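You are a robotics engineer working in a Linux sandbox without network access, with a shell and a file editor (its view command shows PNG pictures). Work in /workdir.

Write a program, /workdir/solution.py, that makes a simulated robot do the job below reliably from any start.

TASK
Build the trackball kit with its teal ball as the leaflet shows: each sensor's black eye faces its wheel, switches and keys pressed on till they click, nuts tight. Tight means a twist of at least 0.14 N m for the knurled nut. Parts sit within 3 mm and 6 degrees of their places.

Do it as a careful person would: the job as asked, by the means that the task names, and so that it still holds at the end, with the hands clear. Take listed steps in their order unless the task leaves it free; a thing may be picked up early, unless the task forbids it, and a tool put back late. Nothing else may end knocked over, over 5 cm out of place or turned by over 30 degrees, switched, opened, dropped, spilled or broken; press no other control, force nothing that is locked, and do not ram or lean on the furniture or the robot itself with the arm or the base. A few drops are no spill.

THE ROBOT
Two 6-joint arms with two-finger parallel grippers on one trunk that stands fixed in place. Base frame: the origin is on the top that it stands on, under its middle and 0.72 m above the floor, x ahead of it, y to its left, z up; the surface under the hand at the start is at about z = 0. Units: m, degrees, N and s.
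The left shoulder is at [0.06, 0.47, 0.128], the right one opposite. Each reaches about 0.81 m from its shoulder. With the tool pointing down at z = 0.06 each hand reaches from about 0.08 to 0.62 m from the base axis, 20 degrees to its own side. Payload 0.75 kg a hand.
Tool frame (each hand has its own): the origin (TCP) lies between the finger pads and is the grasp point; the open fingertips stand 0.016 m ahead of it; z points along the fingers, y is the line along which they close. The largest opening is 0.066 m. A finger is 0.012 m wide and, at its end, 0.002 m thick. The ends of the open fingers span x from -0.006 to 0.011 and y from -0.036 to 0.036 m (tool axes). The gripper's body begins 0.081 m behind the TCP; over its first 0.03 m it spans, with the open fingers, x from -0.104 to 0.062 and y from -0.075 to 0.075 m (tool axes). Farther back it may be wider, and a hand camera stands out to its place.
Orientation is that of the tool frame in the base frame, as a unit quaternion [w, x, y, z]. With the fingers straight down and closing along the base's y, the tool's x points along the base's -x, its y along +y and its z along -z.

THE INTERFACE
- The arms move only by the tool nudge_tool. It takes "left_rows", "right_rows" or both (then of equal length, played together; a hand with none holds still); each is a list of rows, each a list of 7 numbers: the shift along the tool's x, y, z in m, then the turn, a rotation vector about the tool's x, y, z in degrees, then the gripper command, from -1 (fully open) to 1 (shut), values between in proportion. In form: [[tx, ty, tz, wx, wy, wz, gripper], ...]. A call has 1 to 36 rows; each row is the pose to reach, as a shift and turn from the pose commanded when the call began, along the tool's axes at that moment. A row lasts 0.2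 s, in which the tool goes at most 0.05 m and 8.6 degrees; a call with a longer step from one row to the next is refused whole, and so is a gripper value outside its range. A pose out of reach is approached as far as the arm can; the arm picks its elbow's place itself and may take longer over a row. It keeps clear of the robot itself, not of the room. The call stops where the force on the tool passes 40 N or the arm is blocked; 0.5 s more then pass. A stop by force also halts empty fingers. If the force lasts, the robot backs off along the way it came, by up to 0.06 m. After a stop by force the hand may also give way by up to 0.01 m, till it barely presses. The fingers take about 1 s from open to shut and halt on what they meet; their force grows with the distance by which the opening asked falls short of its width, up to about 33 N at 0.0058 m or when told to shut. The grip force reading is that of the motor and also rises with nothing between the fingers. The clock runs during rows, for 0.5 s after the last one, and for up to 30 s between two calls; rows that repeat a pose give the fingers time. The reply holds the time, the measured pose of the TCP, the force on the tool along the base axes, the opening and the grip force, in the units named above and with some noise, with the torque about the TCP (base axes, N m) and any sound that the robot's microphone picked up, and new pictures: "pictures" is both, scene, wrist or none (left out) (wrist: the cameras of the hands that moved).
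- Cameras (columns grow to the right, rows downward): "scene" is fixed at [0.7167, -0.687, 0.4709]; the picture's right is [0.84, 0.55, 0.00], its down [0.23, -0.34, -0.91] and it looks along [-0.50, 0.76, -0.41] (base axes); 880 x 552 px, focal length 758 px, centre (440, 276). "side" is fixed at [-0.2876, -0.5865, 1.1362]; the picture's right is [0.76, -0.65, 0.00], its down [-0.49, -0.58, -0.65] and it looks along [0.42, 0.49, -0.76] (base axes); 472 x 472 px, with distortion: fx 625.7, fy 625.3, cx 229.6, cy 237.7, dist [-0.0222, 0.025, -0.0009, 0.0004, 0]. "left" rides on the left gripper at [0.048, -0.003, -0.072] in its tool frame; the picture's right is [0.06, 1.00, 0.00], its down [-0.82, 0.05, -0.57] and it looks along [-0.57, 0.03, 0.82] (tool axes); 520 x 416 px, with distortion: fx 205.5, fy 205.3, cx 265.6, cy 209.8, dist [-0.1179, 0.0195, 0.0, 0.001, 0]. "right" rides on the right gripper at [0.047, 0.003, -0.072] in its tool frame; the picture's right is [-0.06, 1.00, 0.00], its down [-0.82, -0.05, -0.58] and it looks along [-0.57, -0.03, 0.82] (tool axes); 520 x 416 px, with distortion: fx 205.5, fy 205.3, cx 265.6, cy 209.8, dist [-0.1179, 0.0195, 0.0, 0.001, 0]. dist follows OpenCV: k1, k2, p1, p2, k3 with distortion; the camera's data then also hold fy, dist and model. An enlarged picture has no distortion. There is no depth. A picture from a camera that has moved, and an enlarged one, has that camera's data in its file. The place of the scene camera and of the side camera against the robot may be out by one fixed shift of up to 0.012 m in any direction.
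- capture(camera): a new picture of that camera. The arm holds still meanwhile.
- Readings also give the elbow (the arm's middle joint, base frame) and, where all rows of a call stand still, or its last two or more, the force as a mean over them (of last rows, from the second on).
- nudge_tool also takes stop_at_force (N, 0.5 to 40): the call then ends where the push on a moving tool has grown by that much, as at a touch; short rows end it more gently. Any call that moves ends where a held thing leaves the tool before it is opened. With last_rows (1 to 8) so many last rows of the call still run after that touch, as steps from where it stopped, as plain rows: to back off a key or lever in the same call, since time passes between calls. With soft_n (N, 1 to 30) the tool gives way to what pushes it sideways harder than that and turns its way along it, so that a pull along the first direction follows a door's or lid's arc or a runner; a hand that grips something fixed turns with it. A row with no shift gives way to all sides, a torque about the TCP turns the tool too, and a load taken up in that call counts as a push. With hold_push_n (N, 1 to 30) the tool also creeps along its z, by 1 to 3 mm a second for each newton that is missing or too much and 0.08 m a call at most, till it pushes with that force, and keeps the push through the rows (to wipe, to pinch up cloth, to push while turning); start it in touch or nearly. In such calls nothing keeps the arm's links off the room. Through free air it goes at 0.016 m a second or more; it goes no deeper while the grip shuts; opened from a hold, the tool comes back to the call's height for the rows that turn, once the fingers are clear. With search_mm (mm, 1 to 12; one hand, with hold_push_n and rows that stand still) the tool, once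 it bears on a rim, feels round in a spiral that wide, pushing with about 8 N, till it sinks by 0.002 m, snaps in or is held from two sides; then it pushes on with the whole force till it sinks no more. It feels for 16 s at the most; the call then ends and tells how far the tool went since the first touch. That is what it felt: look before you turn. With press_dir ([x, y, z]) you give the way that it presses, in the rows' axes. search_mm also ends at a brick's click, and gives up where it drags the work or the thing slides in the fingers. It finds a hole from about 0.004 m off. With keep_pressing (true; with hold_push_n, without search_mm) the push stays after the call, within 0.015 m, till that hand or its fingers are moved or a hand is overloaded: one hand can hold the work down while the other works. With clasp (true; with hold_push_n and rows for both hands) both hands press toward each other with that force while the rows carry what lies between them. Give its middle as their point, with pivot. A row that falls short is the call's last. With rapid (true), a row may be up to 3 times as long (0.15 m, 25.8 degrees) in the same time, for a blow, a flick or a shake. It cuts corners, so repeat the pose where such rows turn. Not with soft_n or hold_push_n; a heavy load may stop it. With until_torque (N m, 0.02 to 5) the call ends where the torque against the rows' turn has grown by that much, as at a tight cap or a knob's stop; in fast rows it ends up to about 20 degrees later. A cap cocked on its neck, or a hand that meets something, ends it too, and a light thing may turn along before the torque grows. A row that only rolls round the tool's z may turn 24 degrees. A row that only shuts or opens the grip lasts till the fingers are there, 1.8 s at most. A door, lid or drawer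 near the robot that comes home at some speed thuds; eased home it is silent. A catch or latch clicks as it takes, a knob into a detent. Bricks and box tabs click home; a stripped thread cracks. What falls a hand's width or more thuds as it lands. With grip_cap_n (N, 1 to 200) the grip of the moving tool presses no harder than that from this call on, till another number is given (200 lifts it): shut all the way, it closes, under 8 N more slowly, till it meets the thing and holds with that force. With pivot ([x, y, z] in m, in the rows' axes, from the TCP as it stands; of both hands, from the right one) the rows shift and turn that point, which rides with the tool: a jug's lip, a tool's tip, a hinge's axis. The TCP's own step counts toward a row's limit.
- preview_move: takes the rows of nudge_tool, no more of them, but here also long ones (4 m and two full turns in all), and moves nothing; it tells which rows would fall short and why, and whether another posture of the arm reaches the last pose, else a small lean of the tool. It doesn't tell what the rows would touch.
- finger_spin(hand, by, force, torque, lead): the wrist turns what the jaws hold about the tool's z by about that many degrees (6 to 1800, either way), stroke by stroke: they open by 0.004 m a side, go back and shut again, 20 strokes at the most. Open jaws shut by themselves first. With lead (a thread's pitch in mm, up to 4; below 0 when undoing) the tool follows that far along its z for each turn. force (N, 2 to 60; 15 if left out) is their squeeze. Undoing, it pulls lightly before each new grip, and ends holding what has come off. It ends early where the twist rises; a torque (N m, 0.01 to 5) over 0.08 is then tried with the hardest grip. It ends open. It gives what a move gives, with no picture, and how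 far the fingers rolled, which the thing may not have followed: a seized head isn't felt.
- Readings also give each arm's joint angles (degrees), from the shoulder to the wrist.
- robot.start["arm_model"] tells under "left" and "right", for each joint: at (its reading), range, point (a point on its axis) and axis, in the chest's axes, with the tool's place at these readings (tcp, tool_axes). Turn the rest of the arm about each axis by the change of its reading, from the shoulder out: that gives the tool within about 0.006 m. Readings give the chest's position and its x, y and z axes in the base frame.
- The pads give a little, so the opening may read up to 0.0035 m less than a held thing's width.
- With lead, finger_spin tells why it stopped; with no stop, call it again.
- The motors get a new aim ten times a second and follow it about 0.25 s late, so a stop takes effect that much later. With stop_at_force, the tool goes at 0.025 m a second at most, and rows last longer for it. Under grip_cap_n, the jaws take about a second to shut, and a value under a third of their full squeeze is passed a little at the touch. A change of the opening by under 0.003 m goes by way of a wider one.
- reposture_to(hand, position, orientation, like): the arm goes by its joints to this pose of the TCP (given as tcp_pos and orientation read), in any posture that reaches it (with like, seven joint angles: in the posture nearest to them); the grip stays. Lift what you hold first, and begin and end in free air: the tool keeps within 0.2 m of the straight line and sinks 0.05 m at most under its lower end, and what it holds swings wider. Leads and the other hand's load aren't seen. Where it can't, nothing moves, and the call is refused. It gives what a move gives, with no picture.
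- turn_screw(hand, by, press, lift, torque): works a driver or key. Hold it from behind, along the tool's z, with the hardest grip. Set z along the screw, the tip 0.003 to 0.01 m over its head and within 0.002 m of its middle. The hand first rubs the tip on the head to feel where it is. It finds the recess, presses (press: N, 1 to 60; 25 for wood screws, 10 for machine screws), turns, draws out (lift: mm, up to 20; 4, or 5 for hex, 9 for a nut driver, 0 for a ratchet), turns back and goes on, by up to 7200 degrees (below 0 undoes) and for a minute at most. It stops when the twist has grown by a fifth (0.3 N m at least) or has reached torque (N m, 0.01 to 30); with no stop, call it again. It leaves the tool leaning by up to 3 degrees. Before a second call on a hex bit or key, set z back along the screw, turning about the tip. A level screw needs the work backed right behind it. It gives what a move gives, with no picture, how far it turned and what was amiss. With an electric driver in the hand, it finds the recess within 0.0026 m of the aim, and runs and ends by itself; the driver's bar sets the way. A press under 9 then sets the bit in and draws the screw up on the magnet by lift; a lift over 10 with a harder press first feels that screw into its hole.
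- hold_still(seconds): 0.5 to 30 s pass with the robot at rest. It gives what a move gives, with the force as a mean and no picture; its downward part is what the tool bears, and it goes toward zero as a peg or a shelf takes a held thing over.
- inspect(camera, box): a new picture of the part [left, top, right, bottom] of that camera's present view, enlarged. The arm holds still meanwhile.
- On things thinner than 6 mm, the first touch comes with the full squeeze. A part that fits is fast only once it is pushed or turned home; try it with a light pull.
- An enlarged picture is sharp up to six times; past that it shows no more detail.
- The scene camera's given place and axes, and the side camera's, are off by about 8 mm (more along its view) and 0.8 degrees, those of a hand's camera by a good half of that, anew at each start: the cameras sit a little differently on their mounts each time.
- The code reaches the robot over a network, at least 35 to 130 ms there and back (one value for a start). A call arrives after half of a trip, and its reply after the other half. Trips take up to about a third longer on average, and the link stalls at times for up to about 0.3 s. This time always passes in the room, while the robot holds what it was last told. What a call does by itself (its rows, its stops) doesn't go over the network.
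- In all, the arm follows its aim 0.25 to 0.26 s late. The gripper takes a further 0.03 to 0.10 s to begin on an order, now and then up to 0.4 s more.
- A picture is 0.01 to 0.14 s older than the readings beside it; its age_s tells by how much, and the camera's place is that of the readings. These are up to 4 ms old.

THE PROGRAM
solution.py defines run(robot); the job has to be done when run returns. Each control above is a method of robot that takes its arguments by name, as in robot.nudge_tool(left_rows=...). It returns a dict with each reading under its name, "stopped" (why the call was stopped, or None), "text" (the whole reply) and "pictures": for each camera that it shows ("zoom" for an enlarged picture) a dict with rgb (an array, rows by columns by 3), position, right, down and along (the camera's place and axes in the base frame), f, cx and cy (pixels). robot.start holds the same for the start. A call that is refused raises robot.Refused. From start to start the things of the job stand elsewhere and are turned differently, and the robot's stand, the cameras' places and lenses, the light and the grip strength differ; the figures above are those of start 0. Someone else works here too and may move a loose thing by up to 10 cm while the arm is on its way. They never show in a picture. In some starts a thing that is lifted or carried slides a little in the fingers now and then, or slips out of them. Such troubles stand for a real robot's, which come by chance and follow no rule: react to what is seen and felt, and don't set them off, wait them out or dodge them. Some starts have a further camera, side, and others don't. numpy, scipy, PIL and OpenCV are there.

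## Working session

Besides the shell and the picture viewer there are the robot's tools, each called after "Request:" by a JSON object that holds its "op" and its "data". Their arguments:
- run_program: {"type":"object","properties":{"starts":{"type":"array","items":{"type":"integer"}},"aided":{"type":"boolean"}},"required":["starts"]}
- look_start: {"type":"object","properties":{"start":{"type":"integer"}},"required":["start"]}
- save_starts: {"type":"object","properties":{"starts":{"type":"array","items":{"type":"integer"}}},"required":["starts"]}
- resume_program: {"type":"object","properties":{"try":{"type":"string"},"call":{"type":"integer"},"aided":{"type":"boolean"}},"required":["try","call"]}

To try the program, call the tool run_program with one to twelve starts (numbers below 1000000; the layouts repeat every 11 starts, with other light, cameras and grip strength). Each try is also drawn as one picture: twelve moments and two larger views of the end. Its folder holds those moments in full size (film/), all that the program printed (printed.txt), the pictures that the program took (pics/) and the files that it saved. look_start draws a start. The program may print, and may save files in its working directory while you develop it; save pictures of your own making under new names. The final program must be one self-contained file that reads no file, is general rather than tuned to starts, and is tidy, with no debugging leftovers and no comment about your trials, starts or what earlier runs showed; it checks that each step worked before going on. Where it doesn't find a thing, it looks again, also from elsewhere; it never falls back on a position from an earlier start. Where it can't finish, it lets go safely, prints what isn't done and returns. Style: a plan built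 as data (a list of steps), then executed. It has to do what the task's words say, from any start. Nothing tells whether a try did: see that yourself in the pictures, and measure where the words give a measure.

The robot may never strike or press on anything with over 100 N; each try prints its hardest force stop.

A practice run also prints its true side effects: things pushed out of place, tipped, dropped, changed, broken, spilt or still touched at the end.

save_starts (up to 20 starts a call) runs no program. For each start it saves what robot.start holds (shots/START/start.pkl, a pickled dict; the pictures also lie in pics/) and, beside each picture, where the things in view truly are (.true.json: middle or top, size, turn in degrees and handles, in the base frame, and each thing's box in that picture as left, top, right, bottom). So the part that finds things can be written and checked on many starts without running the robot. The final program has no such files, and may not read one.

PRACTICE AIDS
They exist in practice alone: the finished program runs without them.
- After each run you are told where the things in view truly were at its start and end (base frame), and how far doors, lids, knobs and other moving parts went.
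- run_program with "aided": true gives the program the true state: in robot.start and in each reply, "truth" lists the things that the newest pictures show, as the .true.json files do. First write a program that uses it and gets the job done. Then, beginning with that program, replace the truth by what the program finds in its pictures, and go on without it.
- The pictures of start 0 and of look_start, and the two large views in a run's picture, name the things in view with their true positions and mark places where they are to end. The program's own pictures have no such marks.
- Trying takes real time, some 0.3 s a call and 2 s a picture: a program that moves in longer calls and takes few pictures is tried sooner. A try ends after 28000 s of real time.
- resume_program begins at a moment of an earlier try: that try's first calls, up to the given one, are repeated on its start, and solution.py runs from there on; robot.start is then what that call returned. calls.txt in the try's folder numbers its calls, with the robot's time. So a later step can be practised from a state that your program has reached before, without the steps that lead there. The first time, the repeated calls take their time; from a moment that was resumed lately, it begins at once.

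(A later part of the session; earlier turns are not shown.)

Request:
{"op": "run_program", "data": {"starts": [275,276,277,278,279,280,281,282,283,284,285]}}

```text
start 275: the program ran to its end; ended at 969 s after 810 calls; force stops 0; side effects: none; picture: runs/030_start275/film.png
truly, at the start (base frame, m): trackball base middle [0.285, 0.037, 0.036], turned -89.0 degrees; slotted roller middle [0.225, 0.332, 0.032], turned -93.0 degrees; slotted roller middle [0.265, 0.33, 0.032], turned -93.0 degrees; idler roller middle [0.305, 0.336, 0.032], turned -93.0 degrees; wheel sensor middle [0.267, -0.078, 0.015], turned -75.0 degrees; wheel sensor middle [0.157, 0.335, 0.015], turned 139.0 degrees; top plate middle [0.398, 0.288, 0.008], turned -90.0 degrees; thumb wheel ring middle [0.489, 0.485, 0.005], turned 52.0 degrees; resin ball middle [0.352, -0.102, 0.026], turned -174.0 degrees; switch board middle [0.353, -0.278, 0.007], turned -15.0 degrees; wrist rest middle [0.075, -0.152, 0.012], turned 176.0 degrees; knurled nut middle [0.147, 0.266, 0.008], turned -159.0 degrees; knurled nut middle [0.481, 0.348, 0.008], turned -83.0 degrees; key switch middle [0.244, -0.217, 0.011], turned -164.0 degrees; key switch middle [0.288, 0.147, 0.011], turned 128.0 degrees; key cap middle [0.344, 0.186, 0.008], turned -106.0 degrees
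truly, at the end (base frame, m): trackball base middle [0.285, 0.037, 0.036], turned -89.0 degrees; slotted roller middle [0.322, 0.062, 0.035], turned -179.0 degrees; slotted roller middle [0.357, 0.029, 0.035], turned -89.0 degrees; idler roller middle [0.314, 0.02, 0.035], turned -44.0 degrees; wheel sensor middle [0.357, -0.004, 0.031], turned -89.0 degrees; wheel sensor middle [0.289, 0.061, 0.031], turned -179.0 degrees; top plate middle [0.398, 0.288, 0.008], turned -90.0 degrees; thumb wheel ring middle [0.489, 0.485, 0.005], turned 52.0 degrees; resin ball middle [0.352, -0.102, 0.026], turned -174.0 degrees; switch board middle [0.256, 0.037, 0.028], turned -89.0 degrees; wrist rest middle [0.075, -0.152, 0.012], turned 176.0 degrees; knurled nut middle [0.147, 0.266, 0.008], turned -159.0 degrees; knurled nut middle [0.481, 0.348, 0.008], turned -83.0 degrees; key switch middle [0.256, 0.065, 0.034], turned 91.0 degrees; key switch middle [0.257, 0.009, 0.034], turned 90.0 degrees; key cap middle [0.256, 0.065, 0.046], turned -179.0 degrees
setback: the base is not where it was seen
setback: the base is not where it was seen
setback: the base is not where it was seen
setback: the yellow key has not clicked home
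setback: the yellow key has not clicked home
not done: yellow key, top plate, first nut, second nut, ring, ball, wrist rest

start 276: the program ran to its end; ended at 1905 s after 1376 calls; force stops 0; side effects: none; picture: runs/030_start276/film.png
truly, at the start (base frame, m): trackball base middle [0.305, 0.0, 0.036], turned -90.0 degrees; slotted roller middle [0.237, 0.209, 0.032], turned -90.0 degrees; slotted roller middle [0.277, 0.209, 0.032], turned -90.0 degrees; idler roller middle [0.317, 0.218, 0.032], turned -90.0 degrees; wheel sensor middle [0.485, 0.217, 0.015], turned 40.0 degrees; wheel sensor middle [0.304, -0.205, 0.015], turned -85.0 degrees; top plate middle [0.495, 0.228, 0.008], turned 165.0 degrees; thumb wheel ring middle [0.438, 0.382, 0.005], turned 137.0 degrees; resin ball middle [0.406, -0.171, 0.033], turned -77.0 degrees; switch board middle [0.058, -0.144, 0.007], turned 117.0 degrees; wrist rest middle [0.4, -0.361, 0.012], turned 120.0 degrees; knurled nut middle [0.093, -0.034, 0.008], turned -136.0 degrees; knurled nut middle [0.129, 0.234, 0.008], turned 99.0 degrees; key switch middle [0.368, 0.16, 0.011], turned 178.0 degrees; key switch middle [0.281, -0.135, 0.011], turned -155.0 degrees; key cap middle [0.146, 0.007, 0.008], turned -122.0 degrees
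truly, at the end (base frame, m): trackball base middle [0.303, 0.0, 0.036], turned -90.0 degrees; slotted roller middle [0.34, 0.025, 0.035], turned -180.0 degrees; slotted roller middle [0.374, -0.009, 0.035], turned -90.0 degrees; idler roller middle [0.332, -0.017, 0.035], turned -45.0 degrees; wheel sensor middle [0.308, 0.025, 0.031], turned 180.0 degrees; wheel sensor middle [0.374, -0.042, 0.031], turned -90.0 degrees; top plate middle [0.35, 0.0, 0.056], turned 90.0 degrees; thumb wheel ring middle [0.35, 0.0, 0.062], turned 173.0 degrees; resin ball middle [0.35, 0.0, 0.056], turned 170.0 degrees; switch board middle [0.274, 0.001, 0.028], turned -90.0 degrees; wrist rest middle [0.228, 0.001, 0.028], turned 90.0 degrees; knurled nut middle [0.349, 0.057, 0.065], turned -175.0 degrees; knurled nut middle [0.35, -0.057, 0.065], turned -17.0 degrees; key switch middle [0.274, 0.029, 0.034], turned 90.0 degrees; key switch middle [0.274, -0.027, 0.034], turned -90.0 degrees; key cap middle [0.274, 0.029, 0.046], turned -90.0 degrees
the trackball is built

start 277: the program ran to its end; ended at 1345 s after 882 calls; force stops 0; side effects: none; picture: runs/030_start277/film.png
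truly, at the start (base frame, m): trackball base middle [0.295, -0.009, 0.036], turned -93.0 degrees; slotted roller middle [0.237, 0.235, 0.032], turned -83.0 degrees; slotted roller middle [0.276, 0.24, 0.032], turned -83.0 degrees; idler roller middle [0.315, 0.255, 0.032], turned -83.0 degrees; wheel sensor middle [0.32, 0.342, 0.015], turned 125.0 degrees; wheel sensor middle [0.182, 0.286, 0.015], turned 93.0 degrees; top plate middle [0.417, 0.164, 0.008], turned -86.0 degrees; thumb wheel ring middle [0.417, 0.353, 0.005], turned 33.0 degrees; resin ball middle [0.268, -0.189, 0.026], turned -94.0 degrees; switch board middle [0.126, -0.032, 0.007], turned -60.0 degrees; wrist rest middle [0.348, -0.181, 0.012], turned -83.0 degrees; knurled nut middle [0.124, 0.14, 0.008], turned 26.0 degrees; knurled nut middle [0.113, 0.085, 0.008], turned -105.0 degrees; key switch middle [0.241, -0.123, 0.011], turned 108.0 degrees; key switch middle [0.316, -0.295, 0.011], turned 102.0 degrees; key cap middle [0.493, -0.267, 0.008], turned 46.0 degrees
truly, at the end (base frame, m): trackball base middle [0.295, -0.009, 0.036], turned -93.0 degrees; slotted roller middle [0.237, 0.235, 0.032], turned -83.0 degrees; slotted roller middle [0.276, 0.24, 0.032], turned -83.0 degrees; idler roller middle [0.315, 0.255, 0.032], turned -83.0 degrees; wheel sensor middle [0.364, -0.055, 0.031], turned -93.0 degrees; wheel sensor middle [0.219, 0.382, 0.008], turned -132.0 degrees; top plate middle [0.417, 0.164, 0.008], turned -86.0 degrees; thumb wheel ring middle [0.417, 0.353, 0.005], turned 33.0 degrees; resin ball middle [0.268, -0.189, 0.026], turned -94.0 degrees; switch board middle [0.126, -0.032, 0.007], turned -60.0 degrees; wrist rest middle [0.348, -0.181, 0.012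], turned -83.0 degrees; knurled nut middle [0.124, 0.14, 0.008], turned 26.0 degrees; knurled nut middle [0.113, 0.085, 0.008], turned -105.0 degrees; key switch middle [0.241, -0.123, 0.011], turned 108.0 degrees; key switch middle [0.316, -0.295, 0.011], turned 102.0 degrees; key cap middle [0.493, -0.267, 0.008], turned 46.0 degrees
setback: the sensor is not where it was seen
setback: no sensor was found
setback: no sensor was found
setback: no sensor was found
setback: no sensor was found
not done: second sensor, first roller, second roller, idler, switch board, red switch, yellow switch, red key, yellow key, top plate, first nut, second nut, ring, ball, wrist rest

start 278: the program ran to its end; ended at 1601 s after 1237 calls; force stops 0; side effects: none; picture: runs/030_start278/film.png
truly, at the start (base frame, m): trackball base middle [0.283, -0.001, 0.036], turned -91.0 degrees; slotted roller middle [0.179, 0.233, 0.032], turned -81.0 degrees; slotted roller middle [0.218, 0.239, 0.032], turned -81.0 degrees; idler roller middle [0.256, 0.255, 0.032], turned -81.0 degrees; wheel sensor middle [0.295, -0.173, 0.015], turned 130.0 degrees; wheel sensor middle [0.374, 0.123, 0.025], turned 170.0 degrees; top plate middle [0.362, 0.18, 0.008], turned -90.0 degrees; thumb wheel ring middle [0.503, 0.271, 0.005], turned -142.0 degrees; resin ball middle [0.201, -0.17, 0.026], turned 60.0 degrees; switch board middle [0.046, -0.113, 0.007], turned 165.0 degrees; wrist rest middle [0.079, -0.258, 0.012], turned 154.0 degrees; knurled nut middle [0.396, 0.286, 0.008], turned 68.0 degrees; knurled nut middle [0.109, 0.103, 0.008], turned 0.0 degrees; key switch middle [0.407, 0.079, 0.011], turned -24.0 degrees; key switch middle [0.292, -0.119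, 0.011], turned -35.0 degrees; key cap middle [0.39, -0.249, 0.008], turned 21.0 degrees
truly, at the end (base frame, m): trackball base middle [0.281, -0.003, 0.036], turned -92.0 degrees; slotted roller middle [0.32, 0.02, 0.035], turned 178.0 degrees; slotted roller middle [0.352, -0.015, 0.035], turned -92.0 degrees; idler roller middle [0.309, -0.021, 0.035], turned -47.0 degrees; wheel sensor middle [0.351, -0.047, 0.031], turned -92.0 degrees; wheel sensor middle [0.287, 0.021, 0.031], turned 178.0 degrees; top plate middle [0.328, -0.004, 0.056], turned -92.0 degrees; thumb wheel ring middle [0.328, -0.004, 0.062], turned 140.0 degrees; resin ball middle [0.328, -0.005, 0.056], turned 51.0 degrees; switch board middle [0.252, -0.002, 0.028], turned -92.0 degrees; wrist rest middle [0.207, 0.0, 0.028], turned 88.0 degrees; knurled nut middle [0.33, 0.052, 0.065], turned 5.0 degrees; knurled nut middle [0.326, -0.062, 0.065], turned -18.0 degrees; key switch middle [0.253, 0.026, 0.034], turned -91.0 degrees; key switch middle [0.251, -0.03, 0.034], turned -2.0 degrees; key cap middle [0.253, 0.026, 0.046], turned -92.0 degrees
setback: the switch board is not where it was seen
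setback: the switch board does not go in
setback: the fingers did not close on the switch board
the trackball is built

start 279: the program ran to its end; ended at 1479 s after 1129 calls; force stops 0; side effects: none; picture: runs/030_start279/film.png
truly, at the start (base frame, m): trackball base middle [0.311, 0.08, 0.036], turned -90.0 degrees; slotted roller middle [0.234, 0.286, 0.032], turned -93.0 degrees; slotted roller middle [0.274, 0.284, 0.032], turned -93.0 degrees; idler roller middle [0.314, 0.292, 0.032], turned -93.0 degrees; wheel sensor middle [0.217, -0.032, 0.015], turned -172.0 degrees; wheel sensor middle [0.42, 0.368, 0.025], turned -24.0 degrees; top plate middle [0.44, 0.297, 0.008], turned -95.0 degrees; thumb wheel ring middle [0.288, 0.383, 0.005], turned 177.0 degrees; resin ball middle [0.332, -0.103, 0.026], turned 12.0 degrees; switch board middle [0.118, 0.122, 0.007], turned 88.0 degrees; wrist rest middle [0.408, -0.241, 0.012], turned -177.0 degrees; knurled nut middle [0.164, 0.21, 0.008], turned 144.0 degrees; knurled nut middle [0.609, 0.363, 0.008], turned 25.0 degrees; key switch middle [0.338, -0.042, 0.011], turned 12.0 degrees; key switch middle [0.439, 0.052, 0.011], turned 165.0 degrees; key cap middle [0.31, -0.17, 0.008], turned 155.0 degrees
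truly, at the end (base frame, m): trackball base middle [0.309, 0.084, 0.036], turned -87.0 degrees; slotted roller middle [0.345, 0.11, 0.035], turned -177.0 degrees; slotted roller middle [0.38, 0.077, 0.035], turned -87.0 degrees; idler roller middle [0.339, 0.068, 0.035], turned -42.0 degrees; wheel sensor middle [0.313, 0.108, 0.031], turned -177.0 degrees; wheel sensor middle [0.382, 0.045, 0.031], turned -87.0 degrees; top plate middle [0.356, 0.086, 0.056], turned -88.0 degrees; thumb wheel ring middle [0.356, 0.087, 0.062], turned 86.0 degrees; resin ball middle [0.355, 0.086, 0.056], turned 52.0 degrees; switch board middle [0.28, 0.083, 0.028], turned -87.0 degrees; wrist rest middle [0.234, 0.081, 0.028], turned 93.0 degrees; knurled nut middle [0.353, 0.143, 0.065], turned 101.0 degrees; knurled nut middle [0.358, 0.029, 0.065], turned -35.0 degrees; key switch middle [0.279, 0.111, 0.034], turned -178.0 degrees; key switch middle [0.281, 0.055, 0.034], turned 93.0 degrees; key cap middle [0.279, 0.111, 0.046], turned 93.0 degrees
setback: the yellow key is not where it was seen
the trackball is built

start 280: the program ran to its end; ended at 1604 s after 1241 calls; force stops 0; side effects: none; picture: runs/030_start280/film.png
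truly, at the start (base frame, m): trackball base middle [0.295, -0.015, 0.036], turned -90.0 degrees; slotted roller middle [0.244, 0.247, 0.032], turned -91.0 degrees; slotted roller middle [0.284, 0.246, 0.032], turned -91.0 degrees; idler roller middle [0.325, 0.255, 0.032], turned -91.0 degrees; wheel sensor middle [0.13, 0.267, 0.015], turned 73.0 degrees; wheel sensor middle [0.431, 0.013, 0.015], turned 171.0 degrees; top plate middle [0.473, 0.246, 0.008], turned -130.0 degrees; thumb wheel ring middle [0.284, 0.441, 0.005], turned 168.0 degrees; resin ball middle [0.1, -0.144, 0.026], turned -162.0 degrees; switch board middle [0.153, -0.219, 0.007], turned 7.0 degrees; wrist rest middle [0.404, -0.352, 0.012], turned 24.0 degrees; knurled nut middle [0.161, 0.26, 0.008], turned 34.0 degrees; knurled nut middle [0.231, 0.333, 0.008], turned -134.0 degrees; key switch middle [0.452, -0.069, 0.011], turned 55.0 degrees; key switch middle [0.248, 0.106, 0.011], turned 139.0 degrees; key cap middle [0.118, 0.102, 0.008], turned 105.0 degrees
truly, at the end (base frame, m): trackball base middle [0.294, -0.014, 0.036], turned -90.0 degrees; slotted roller middle [0.332, 0.01, 0.035], turned 180.0 degrees; slotted roller middle [0.365, -0.024, 0.035], turned -91.0 degrees; idler roller middle [0.323, -0.032, 0.035], turned 135.0 degrees; wheel sensor middle [0.365, -0.057, 0.031], turned -90.0 degrees; wheel sensor middle [0.299, 0.01, 0.031], turned 180.0 degrees; top plate middle [0.34, -0.014, 0.056], turned -90.0 degrees; thumb wheel ring middle [0.34, -0.015, 0.062], turned -8.0 degrees; resin ball middle [0.34, -0.015, 0.056], turned 170.0 degrees; switch board middle [0.264, -0.015, 0.028], turned -90.0 degrees; wrist rest middle [0.219, -0.014, 0.028], turned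 89.0 degrees; knurled nut middle [0.341, 0.042, 0.065], turned 32.0 degrees; knurled nut middle [0.34, -0.072, 0.065], turned 107.0 degrees; key switch middle [0.264, 0.013, 0.034], turned -178.0 degrees; key switch middle [0.264, -0.043, 0.034], turned 89.0 degrees; key cap middle [0.264, 0.013, 0.046], turned 90.0 degrees
setback: the ring does not go in
the trackball is built

start 281: the program ran to its end; ended at 1419 s after 1123 calls; force stops 0; side effects: none; picture: runs/030_start281/film.png
truly, at the start (base frame, m): trackball base middle [0.305, -0.035, 0.036], turned 1.0 degrees; slotted roller middle [0.246, 0.231, 0.032], turned -78.0 degrees; slotted roller middle [0.285, 0.239, 0.032], turned -78.0 degrees; idler roller middle [0.322, 0.257, 0.032], turned -78.0 degrees; wheel sensor middle [0.412, 0.353, 0.015], turned 27.0 degrees; wheel sensor middle [0.138, 0.087, 0.015], turned -47.0 degrees; top plate middle [0.101, 0.263, 0.008], turned -107.0 degrees; thumb wheel ring middle [0.368, 0.445, 0.005], turned 13.0 degrees; resin ball middle [0.293, -0.249, 0.026], turned 14.0 degrees; switch board middle [0.136, -0.22, 0.007], turned -19.0 degrees; wrist rest middle [0.425, -0.296, 0.012], turned 123.0 degrees; knurled nut middle [0.469, 0.192, 0.008], turned 115.0 degrees; knurled nut middle [0.214, 0.351, 0.008], turned -178.0 degrees; key switch middle [0.058, -0.049, 0.011], turned -59.0 degrees; key switch middle [0.344, -0.192, 0.011], turned -74.0 degrees; key cap middle [0.412, 0.196, 0.008], turned -133.0 degrees
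truly, at the end (base frame, m): trackball base middle [0.304, -0.033, 0.036], turned 2.0 degrees; slotted roller middle [0.278, 0.003, 0.035], turned -87.0 degrees; slotted roller middle [0.31, 0.039, 0.035], turned 2.0 degrees; idler roller middle [0.32, -0.003, 0.035], turned -133.0 degrees; wheel sensor middle [0.343, 0.04, 0.031], turned 2.0 degrees; wheel sensor middle [0.279, -0.029, 0.031], turned -88.0 degrees; top plate middle [0.302, 0.013, 0.056], turned 3.0 degrees; thumb wheel ring middle [0.302, 0.013, 0.062], turned -5.0 degrees; resin ball middle [0.302, 0.014, 0.056], turned 31.0 degrees; switch board middle [0.305, -0.062, 0.028], turned 3.0 degrees; wrist rest middle [0.306, -0.107, 0.028], turned 3.0 degrees; knurled nut middle [0.245, 0.011, 0.065], turned 13.0 degrees; knurled nut middle [0.359, 0.016, 0.065], turned 116.0 degrees; key switch middle [0.277, -0.064, 0.034], turned 93.0 degrees; key switch middle [0.333, -0.061, 0.034], turned 3.0 degrees; key cap middle [0.277, -0.064, 0.046], turned -177.0 degrees
the trackball is built

start 282: the program ran to its end; ended at 1502 s after 1150 calls; force stops 0; side effects: none; picture: runs/030_start282/film.png
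truly, at the start (base frame, m): trackball base middle [0.331, 0.007, 0.036], turned -88.0 degrees; slotted roller middle [0.171, 0.223, 0.032], turned -54.0 degrees; slotted roller middle [0.203, 0.246, 0.032], turned -54.0 degrees; idler roller middle [0.23, 0.278, 0.032], turned -54.0 degrees; wheel sensor middle [0.255, -0.111, 0.015], turned 117.0 degrees; wheel sensor middle [0.404, 0.153, 0.025], turned 115.0 degrees; top plate middle [0.428, 0.209, 0.008], turned -89.0 degrees; thumb wheel ring middle [0.293, 0.427, 0.005], turned 28.0 degrees; resin ball middle [0.333, -0.139, 0.026], turned 134.0 degrees; switch board middle [0.126, -0.101, 0.007], turned -90.0 degrees; wrist rest middle [0.149, -0.242, 0.012], turned -62.0 degrees; knurled nut middle [0.191, -0.088, 0.008], turned -54.0 degrees; knurled nut middle [0.173, 0.371, 0.008], turned -156.0 degrees; key switch middle [0.179, 0.006, 0.011], turned 28.0 degrees; key switch middle [0.304, -0.222, 0.011], turned 93.0 degrees; key cap middle [0.437, -0.24, 0.008], turned 74.0 degrees
truly, at the end (base frame, m): trackball base middle [0.329, 0.004, 0.036], turned -90.0 degrees; slotted roller middle [0.4, -0.006, 0.035], turned -90.0 degrees; slotted roller middle [0.366, 0.028, 0.035], turned -180.0 degrees; idler roller middle [0.358, -0.013, 0.035], turned -43.0 degrees; wheel sensor middle [0.4, -0.038, 0.031], turned -90.0 degrees; wheel sensor middle [0.333, 0.028, 0.031], turned -180.0 degrees; top plate middle [0.376, 0.003, 0.056], turned -90.0 degrees; thumb wheel ring middle [0.376, 0.003, 0.062], turned -142.0 degrees; resin ball middle [0.375, 0.004, 0.056], turned 148.0 degrees; switch board middle [0.299, 0.004, 0.028], turned -90.0 degrees; wrist rest middle [0.254, 0.003, 0.028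], turned 91.0 degrees; knurled nut middle [0.375, 0.061, 0.065], turned -62.0 degrees; knurled nut middle [0.375, -0.053, 0.065], turned -43.0 degrees; key switch middle [0.299, 0.032, 0.034], turned -1.0 degrees; key switch middle [0.299, -0.024, 0.034], turned -180.0 degrees; key cap middle [0.299, 0.032, 0.046], turned 180.0 degrees
the trackball is built

start 283: the program ran to its end; ended at 1563 s after 1171 calls; force stops 0; side effects: none; picture: runs/030_start283/film.png
truly, at the start (base frame, m): trackball base middle [0.305, -0.02, 0.036], turned -87.0 degrees; slotted roller middle [0.209, 0.185, 0.032], turned -76.0 degrees; slotted roller middle [0.248, 0.194, 0.032], turned -76.0 degrees; idler roller middle [0.285, 0.213, 0.032], turned -76.0 degrees; wheel sensor middle [0.436, 0.062, 0.015], turned 124.0 degrees; wheel sensor middle [0.393, 0.323, 0.015], turned -138.0 degrees; top plate middle [0.447, 0.214, 0.008], turned -107.0 degrees; thumb wheel ring middle [0.367, 0.394, 0.005], turned 23.0 degrees; resin ball middle [0.428, -0.17, 0.033], turned -85.0 degrees; switch board middle [0.147, -0.085, 0.007], turned 78.0 degrees; wrist rest middle [0.135, -0.218, 0.012], turned 156.0 degrees; knurled nut middle [0.083, 0.139, 0.008], turned 29.0 degrees; knurled nut middle [0.142, 0.153, 0.008], turned -144.0 degrees; key switch middle [0.406, -0.24, 0.011], turned 127.0 degrees; key switch middle [0.475, -0.052, 0.011], turned -141.0 degrees; key cap middle [0.465, -0.313, 0.008], turned -52.0 degrees
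truly, at the end (base frame, m): trackball base middle [0.301, -0.015, 0.036], turned -84.0 degrees; slotted roller middle [0.335, 0.014, 0.035], turned -173.0 degrees; slotted roller middle [0.373, -0.017, 0.035], turned -84.0 degrees; idler roller middle [0.332, -0.029, 0.035], turned 141.0 degrees; wheel sensor middle [0.303, 0.01, 0.031], turned -174.0 degrees; wheel sensor middle [0.376, -0.049, 0.031], turned -84.0 degrees; top plate middle [0.347, -0.009, 0.056], turned -84.0 degrees; thumb wheel ring middle [0.347, -0.01, 0.062], turned 59.0 degrees; resin ball middle [0.347, -0.01, 0.056], turned -68.0 degrees; switch board middle [0.272, -0.018, 0.028], turned -84.0 degrees; wrist rest middle [0.227, -0.023, 0.028], turned -84.0 degrees; knurled nut middle [0.341, 0.047, 0.065], turned 10.0 degrees; knurled nut middle [0.353, -0.067, 0.065], turned 117.0 degrees; key switch middle [0.269, 0.01, 0.034], turned -174.0 degrees; key switch middle [0.275, -0.046, 0.034], turned -173.0 degrees; key cap middle [0.269, 0.01, 0.046], turned -174.0 degrees
the trackball is built

start 284: the program ran to its end; ended at 1663 s after 1234 calls; force stops 0; side effects: none; picture: runs/030_start284/film.png
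truly, at the start (base frame, m): trackball base middle [0.355, 0.078, 0.036], turned 176.0 degrees; slotted roller middle [0.217, 0.301, 0.032], turned -90.0 degrees; slotted roller middle [0.257, 0.301, 0.032], turned -90.0 degrees; idler roller middle [0.297, 0.31, 0.032], turned -90.0 degrees; wheel sensor middle [0.178, 0.309, 0.015], turned 102.0 degrees; wheel sensor middle [0.489, 0.365, 0.015], turned 36.0 degrees; top plate middle [0.389, 0.294, 0.008], turned -84.0 degrees; thumb wheel ring middle [0.499, 0.476, 0.005], turned 44.0 degrees; resin ball middle [0.427, -0.137, 0.026], turned 145.0 degrees; switch board middle [0.181, -0.089, 0.007], turned 85.0 degrees; wrist rest middle [0.32, -0.196, 0.012], turned 91.0 degrees; knurled nut middle [0.118, 0.351, 0.008], turned -81.0 degrees; knurled nut middle [0.309, 0.505, 0.008], turned 101.0 degrees; key switch middle [0.139, -0.006, 0.011], turned 129.0 degrees; key switch middle [0.164, 0.146, 0.011], turned 115.0 degrees; key cap middle [0.232, 0.155, 0.008], turned 146.0 degrees
truly, at the end (base frame, m): trackball base middle [0.352, 0.081, 0.036], turned 174.0 degrees; slotted roller middle [0.373, 0.042, 0.035], turned 84.0 degrees; slotted roller middle [0.336, 0.011, 0.035], turned 174.0 degrees; idler roller middle [0.332, 0.054, 0.035], turned -141.0 degrees; wheel sensor middle [0.376, 0.074, 0.031], turned 84.0 degrees; wheel sensor middle [0.303, 0.015, 0.031], turned 174.0 degrees; top plate middle [0.347, 0.035, 0.056], turned -6.0 degrees; thumb wheel ring middle [0.347, 0.035, 0.062], turned 38.0 degrees; resin ball middle [0.347, 0.035, 0.056], turned 165.0 degrees; switch board middle [0.355, 0.11, 0.028], turned 174.0 degrees; wrist rest middle [0.361, 0.155, 0.028], turned -6.0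 degrees; knurled nut middle [0.404, 0.029, 0.065], turned -166.0 degrees; knurled nut middle [0.291, 0.041, 0.065], turned -23.0 degrees; key switch middle [0.383, 0.107, 0.034], turned 173.0 degrees; key switch middle [0.327, 0.113, 0.034], turned 84.0 degrees; key cap middle [0.383, 0.107, 0.046], turned 174.0 degrees
setback: the nut is not where it was seen
the trackball is built

start 285: the program ran to its end; ended at 1508 s after 1206 calls; force stops 0; side effects: none; picture: runs/030_start285/film.png
truly, at the start (base frame, m): trackball base middle [0.311, -0.02, 0.036], turned -90.0 degrees; slotted roller middle [0.192, 0.203, 0.032], turned -87.0 degrees; slotted roller middle [0.232, 0.204, 0.032], turned -87.0 degrees; idler roller middle [0.272, 0.216, 0.032], turned -87.0 degrees; wheel sensor middle [0.326, 0.271, 0.015], turned 20.0 degrees; wheel sensor middle [0.224, 0.371, 0.015], turned 164.0 degrees; top plate middle [0.424, 0.155, 0.008], turned -86.0 degrees; thumb wheel ring middle [0.488, 0.318, 0.005], turned -4.0 degrees; resin ball middle [0.282, -0.154, 0.026], turned -158.0 degrees; switch board middle [0.225, -0.296, 0.007], turned -155.0 degrees; wrist rest middle [0.055, -0.206, 0.012], turned 38.0 degrees; knurled nut middle [0.324, 0.329, 0.008], turned 92.0 degrees; knurled nut middle [0.074, -0.001, 0.008], turned -120.0 degrees; key switch middle [0.176, 0.044, 0.011], turned -90.0 degrees; key switch middle [0.323, 0.093, 0.011], turned 81.0 degrees; key cap middle [0.345, -0.19, 0.008], turned -7.0 degrees
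truly, at the end (base frame, m): trackball base middle [0.31, -0.018, 0.036], turned -89.0 degrees; slotted roller middle [0.348, 0.007, 0.035], turned -179.0 degrees; slotted roller middle [0.381, -0.027, 0.035], turned -89.0 degrees; idler roller middle [0.34, -0.035, 0.035], turned 136.0 degrees; wheel sensor middle [0.382, -0.059, 0.031], turned -89.0 degrees; wheel sensor middle [0.315, 0.006, 0.031], turned -179.0 degrees; top plate middle [0.357, -0.017, 0.056], turned -89.0 degrees; thumb wheel ring middle [0.356, -0.017, 0.062], turned 24.0 degrees; resin ball middle [0.357, -0.018, 0.056], turned -158.0 degrees; switch board middle [0.281, -0.018, 0.028], turned -89.0 degrees; wrist rest middle [0.236, -0.02, 0.028], turned -89.0 degrees; knurled nut middle [0.356, 0.039, 0.065], turned 41.0 degrees; knurled nut middle [0.358, -0.075, 0.065], turned -129.0 degrees; key switch middle [0.28, 0.01, 0.034], turned -90.0 degrees; key switch middle [0.281, -0.046, 0.034], turned 90.0 degrees; key cap middle [0.28, 0.01, 0.046], turned 91.0 degrees
setback: the ring does not go in
the trackball is built
```

```bash
cd /workdir; ls; ls dev src; wc -l src/*.py; cat dev/lg.py; cat dev/pm.py; cat dev/mk.sh dev/final.sh
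```

```text
dev
mont.py
old
pics
runs
shots
solution.py
src
start0
truths.py
v
dev:
a2.py
a3.py
b1.py
ba0.py
base.pkl
bias.py
bias2.py
bias3.py
bias4.py
cal0.py
cal1.pkl
cal1.py
cal2.pkl
cal2.py
cl.py
clutter.png
cm.py
col.py
col2.py
e1.py
e10.py
e11.py
e12.py
e2.py
e3.py
e4.py
e5.py
e6.py
e7.py
e8.py
e9.py
ed.py
exp0.py
eye.py
final.sh
fitbase.py
fitfingers.py
fitparts.py
fk.py
fl.py
g1.py
g2.py
g3.py
kin.py
ld.py
lens.py
lg.py
lib.py
m5.py
mem.log
mem.sh
mk.sh
nuts.py
nutstat.py
p23.py
pa.pkl
pa.py
pb.py
pk.py
pl.py
pm.py
pv.py
r1.py
r2.py
rec.py
res.py
rg.py
rk.py
rp.py
sc.pkl
sc.py
sc2.py
sl.py
smoke.py
sp.py
ss.py
ss2.py
sv.py
sv2.py
t1.py
t2.py
t3.py
t4.py
t5.py
t6.py
t7.py
t8.py
tones.pkl
v
why.py
zs.py

src:
a_geometry.py
b_kit.py
c_vision.py
d_arm.py
e_calibration.py
f_parts.py
g_finding.py
h_scout.py
i_routes.py
j_builder.py
  207 src/a_geometry.py
   99 src/b_kit.py
  218 src/c_vision.py
  243 src/d_arm.py
   62 src/e_calibration.py
  104 src/f_parts.py
  200 src/g_finding.py
  197 src/h_scout.py
  146 src/i_routes.py
  390 src/j_builder.py
 1866 total
from lib import *
np.set_printoptions(precision=1)
def f(x): return ' '.join(f'{v:.1f}' for v in np.ravel(x))
def show(run,only=None,kinds=None):
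    d,st,log,notes=loadrun(run);cur='';last=''
    for n in notes:
        k=n[1]
        if k=='route': cur=n[2]
        if only and not any(o in cur for o in only): continue
        if kinds and k not in kinds: continue
        if k=='route': s=f'\n== {n[2]} {n[3]} c{n[4]:.0f} w{n[5]} g{f(n[6])} {"" if n[7] else "RELAY "+f(n[9][:2,3])}'
        elif k=='measure': s=f'meas {n[3]:.2f} z{n[4][2,3]:.1f} [{f(n[5]*D57)}]'
        elif k=='grasp': s=f'grasp [{f(n[2]*D57)}]'
        elif k=='shut': s=f'shut {n[2]:.1f}'
        elif k=='load': s=f'load {n[3]:.2f} [{f(n[5]*D57)}]'
        elif k=='kit': s=f'kit {n[2]:.2f} [{f(n[4]*D57)}]'
        elif k=='sink': s=f'{"sink " if last!=k else ""}p{n[2]:.0f}({f(n[3][:3])})'
        elif k=='press': s=f'press {n[2]} {f(n[3][:3,3])} {"CLICK" if "click" in n[4] else ""} F{f(log[n[0]-1][2][[q for q in log[n[0]-1][1] if "rows" in q][0][:-4]+"force"])}'
        elif k=='seated': s=f'SEATED [{f(n[3]*D57)}]'
        elif k=='spin': s='spin '+n[2].split('left_tcp')[0][:330].replace('\n',' ')+f(n[3][:3,3])
        elif k in('setback','cpu','info'): s=k.upper()+' '+' '.join(x if isinstance(x,str) else f(x) for x in n[2:])
        else: continue
        print((s if k=='sink' and last==k else f'{s} @{n[0]}' if k in('route','setback','load','measure') else s),end='; ');last=k
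    print()
if __name__=='__main__': show(sys.argv[1],sys.argv[2].split(',') if len(sys.argv)>2 and sys.argv[2] else None,sys.argv[3].split(',') if len(sys.argv)>3 else None)
from lib import *
# pm.py run:call ... : pictures with the fit noted right after them, from several runs
ims=[];C={}
for a in sys.argv[2:]:
    run,c=a.split(':');run=f'{sys.argv[1]}_start{run}'
    if run not in C: C[run]=calibrated(run)
    A,view,st,log,notes,base=C[run]
    if c[0]=='s': c=[n[0] for n in notes if n[1]=='setback'][int(c[1:])]
    c=int(c)
    while log[c-1][0]!='inspect': c-=1
    v=view(c-1);im=v.rgb.copy()
    for n in notes:
        if n[0]==c and n[1] in('measure','load'): draw(v,KINDS[n[2]].shape.at(n[4]),im=im)
        if n[0]==c and n[1]=='kit': draw(v,(BASE+join(s.kind.shape.at(s.seat) for s in PLAN[:n[5]])).at(n[3]),im=im)
        if n[1]=='lead' and n[5]==c-1: k,l,p=max(n[4],key=lambda x:x[1]);draw(v,KINDS[k].shape.at(p),im=im)
    cv2.putText(im,f'{run[-3:]}:{c}',(2,16),0,.6,(255,255,255),2);ims.append(im)
save('v/a.png',grid(ims,3 if len(ims)!=4 else 2))
cd /workdir; cat src/*.py "$@" dev/rec.py > solution.py; python solution.py; date
cd /workdir; cat src/*.py | grep -v '^ *NOTE(' > solution.py; python solution.py; wc solution.py; date
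```

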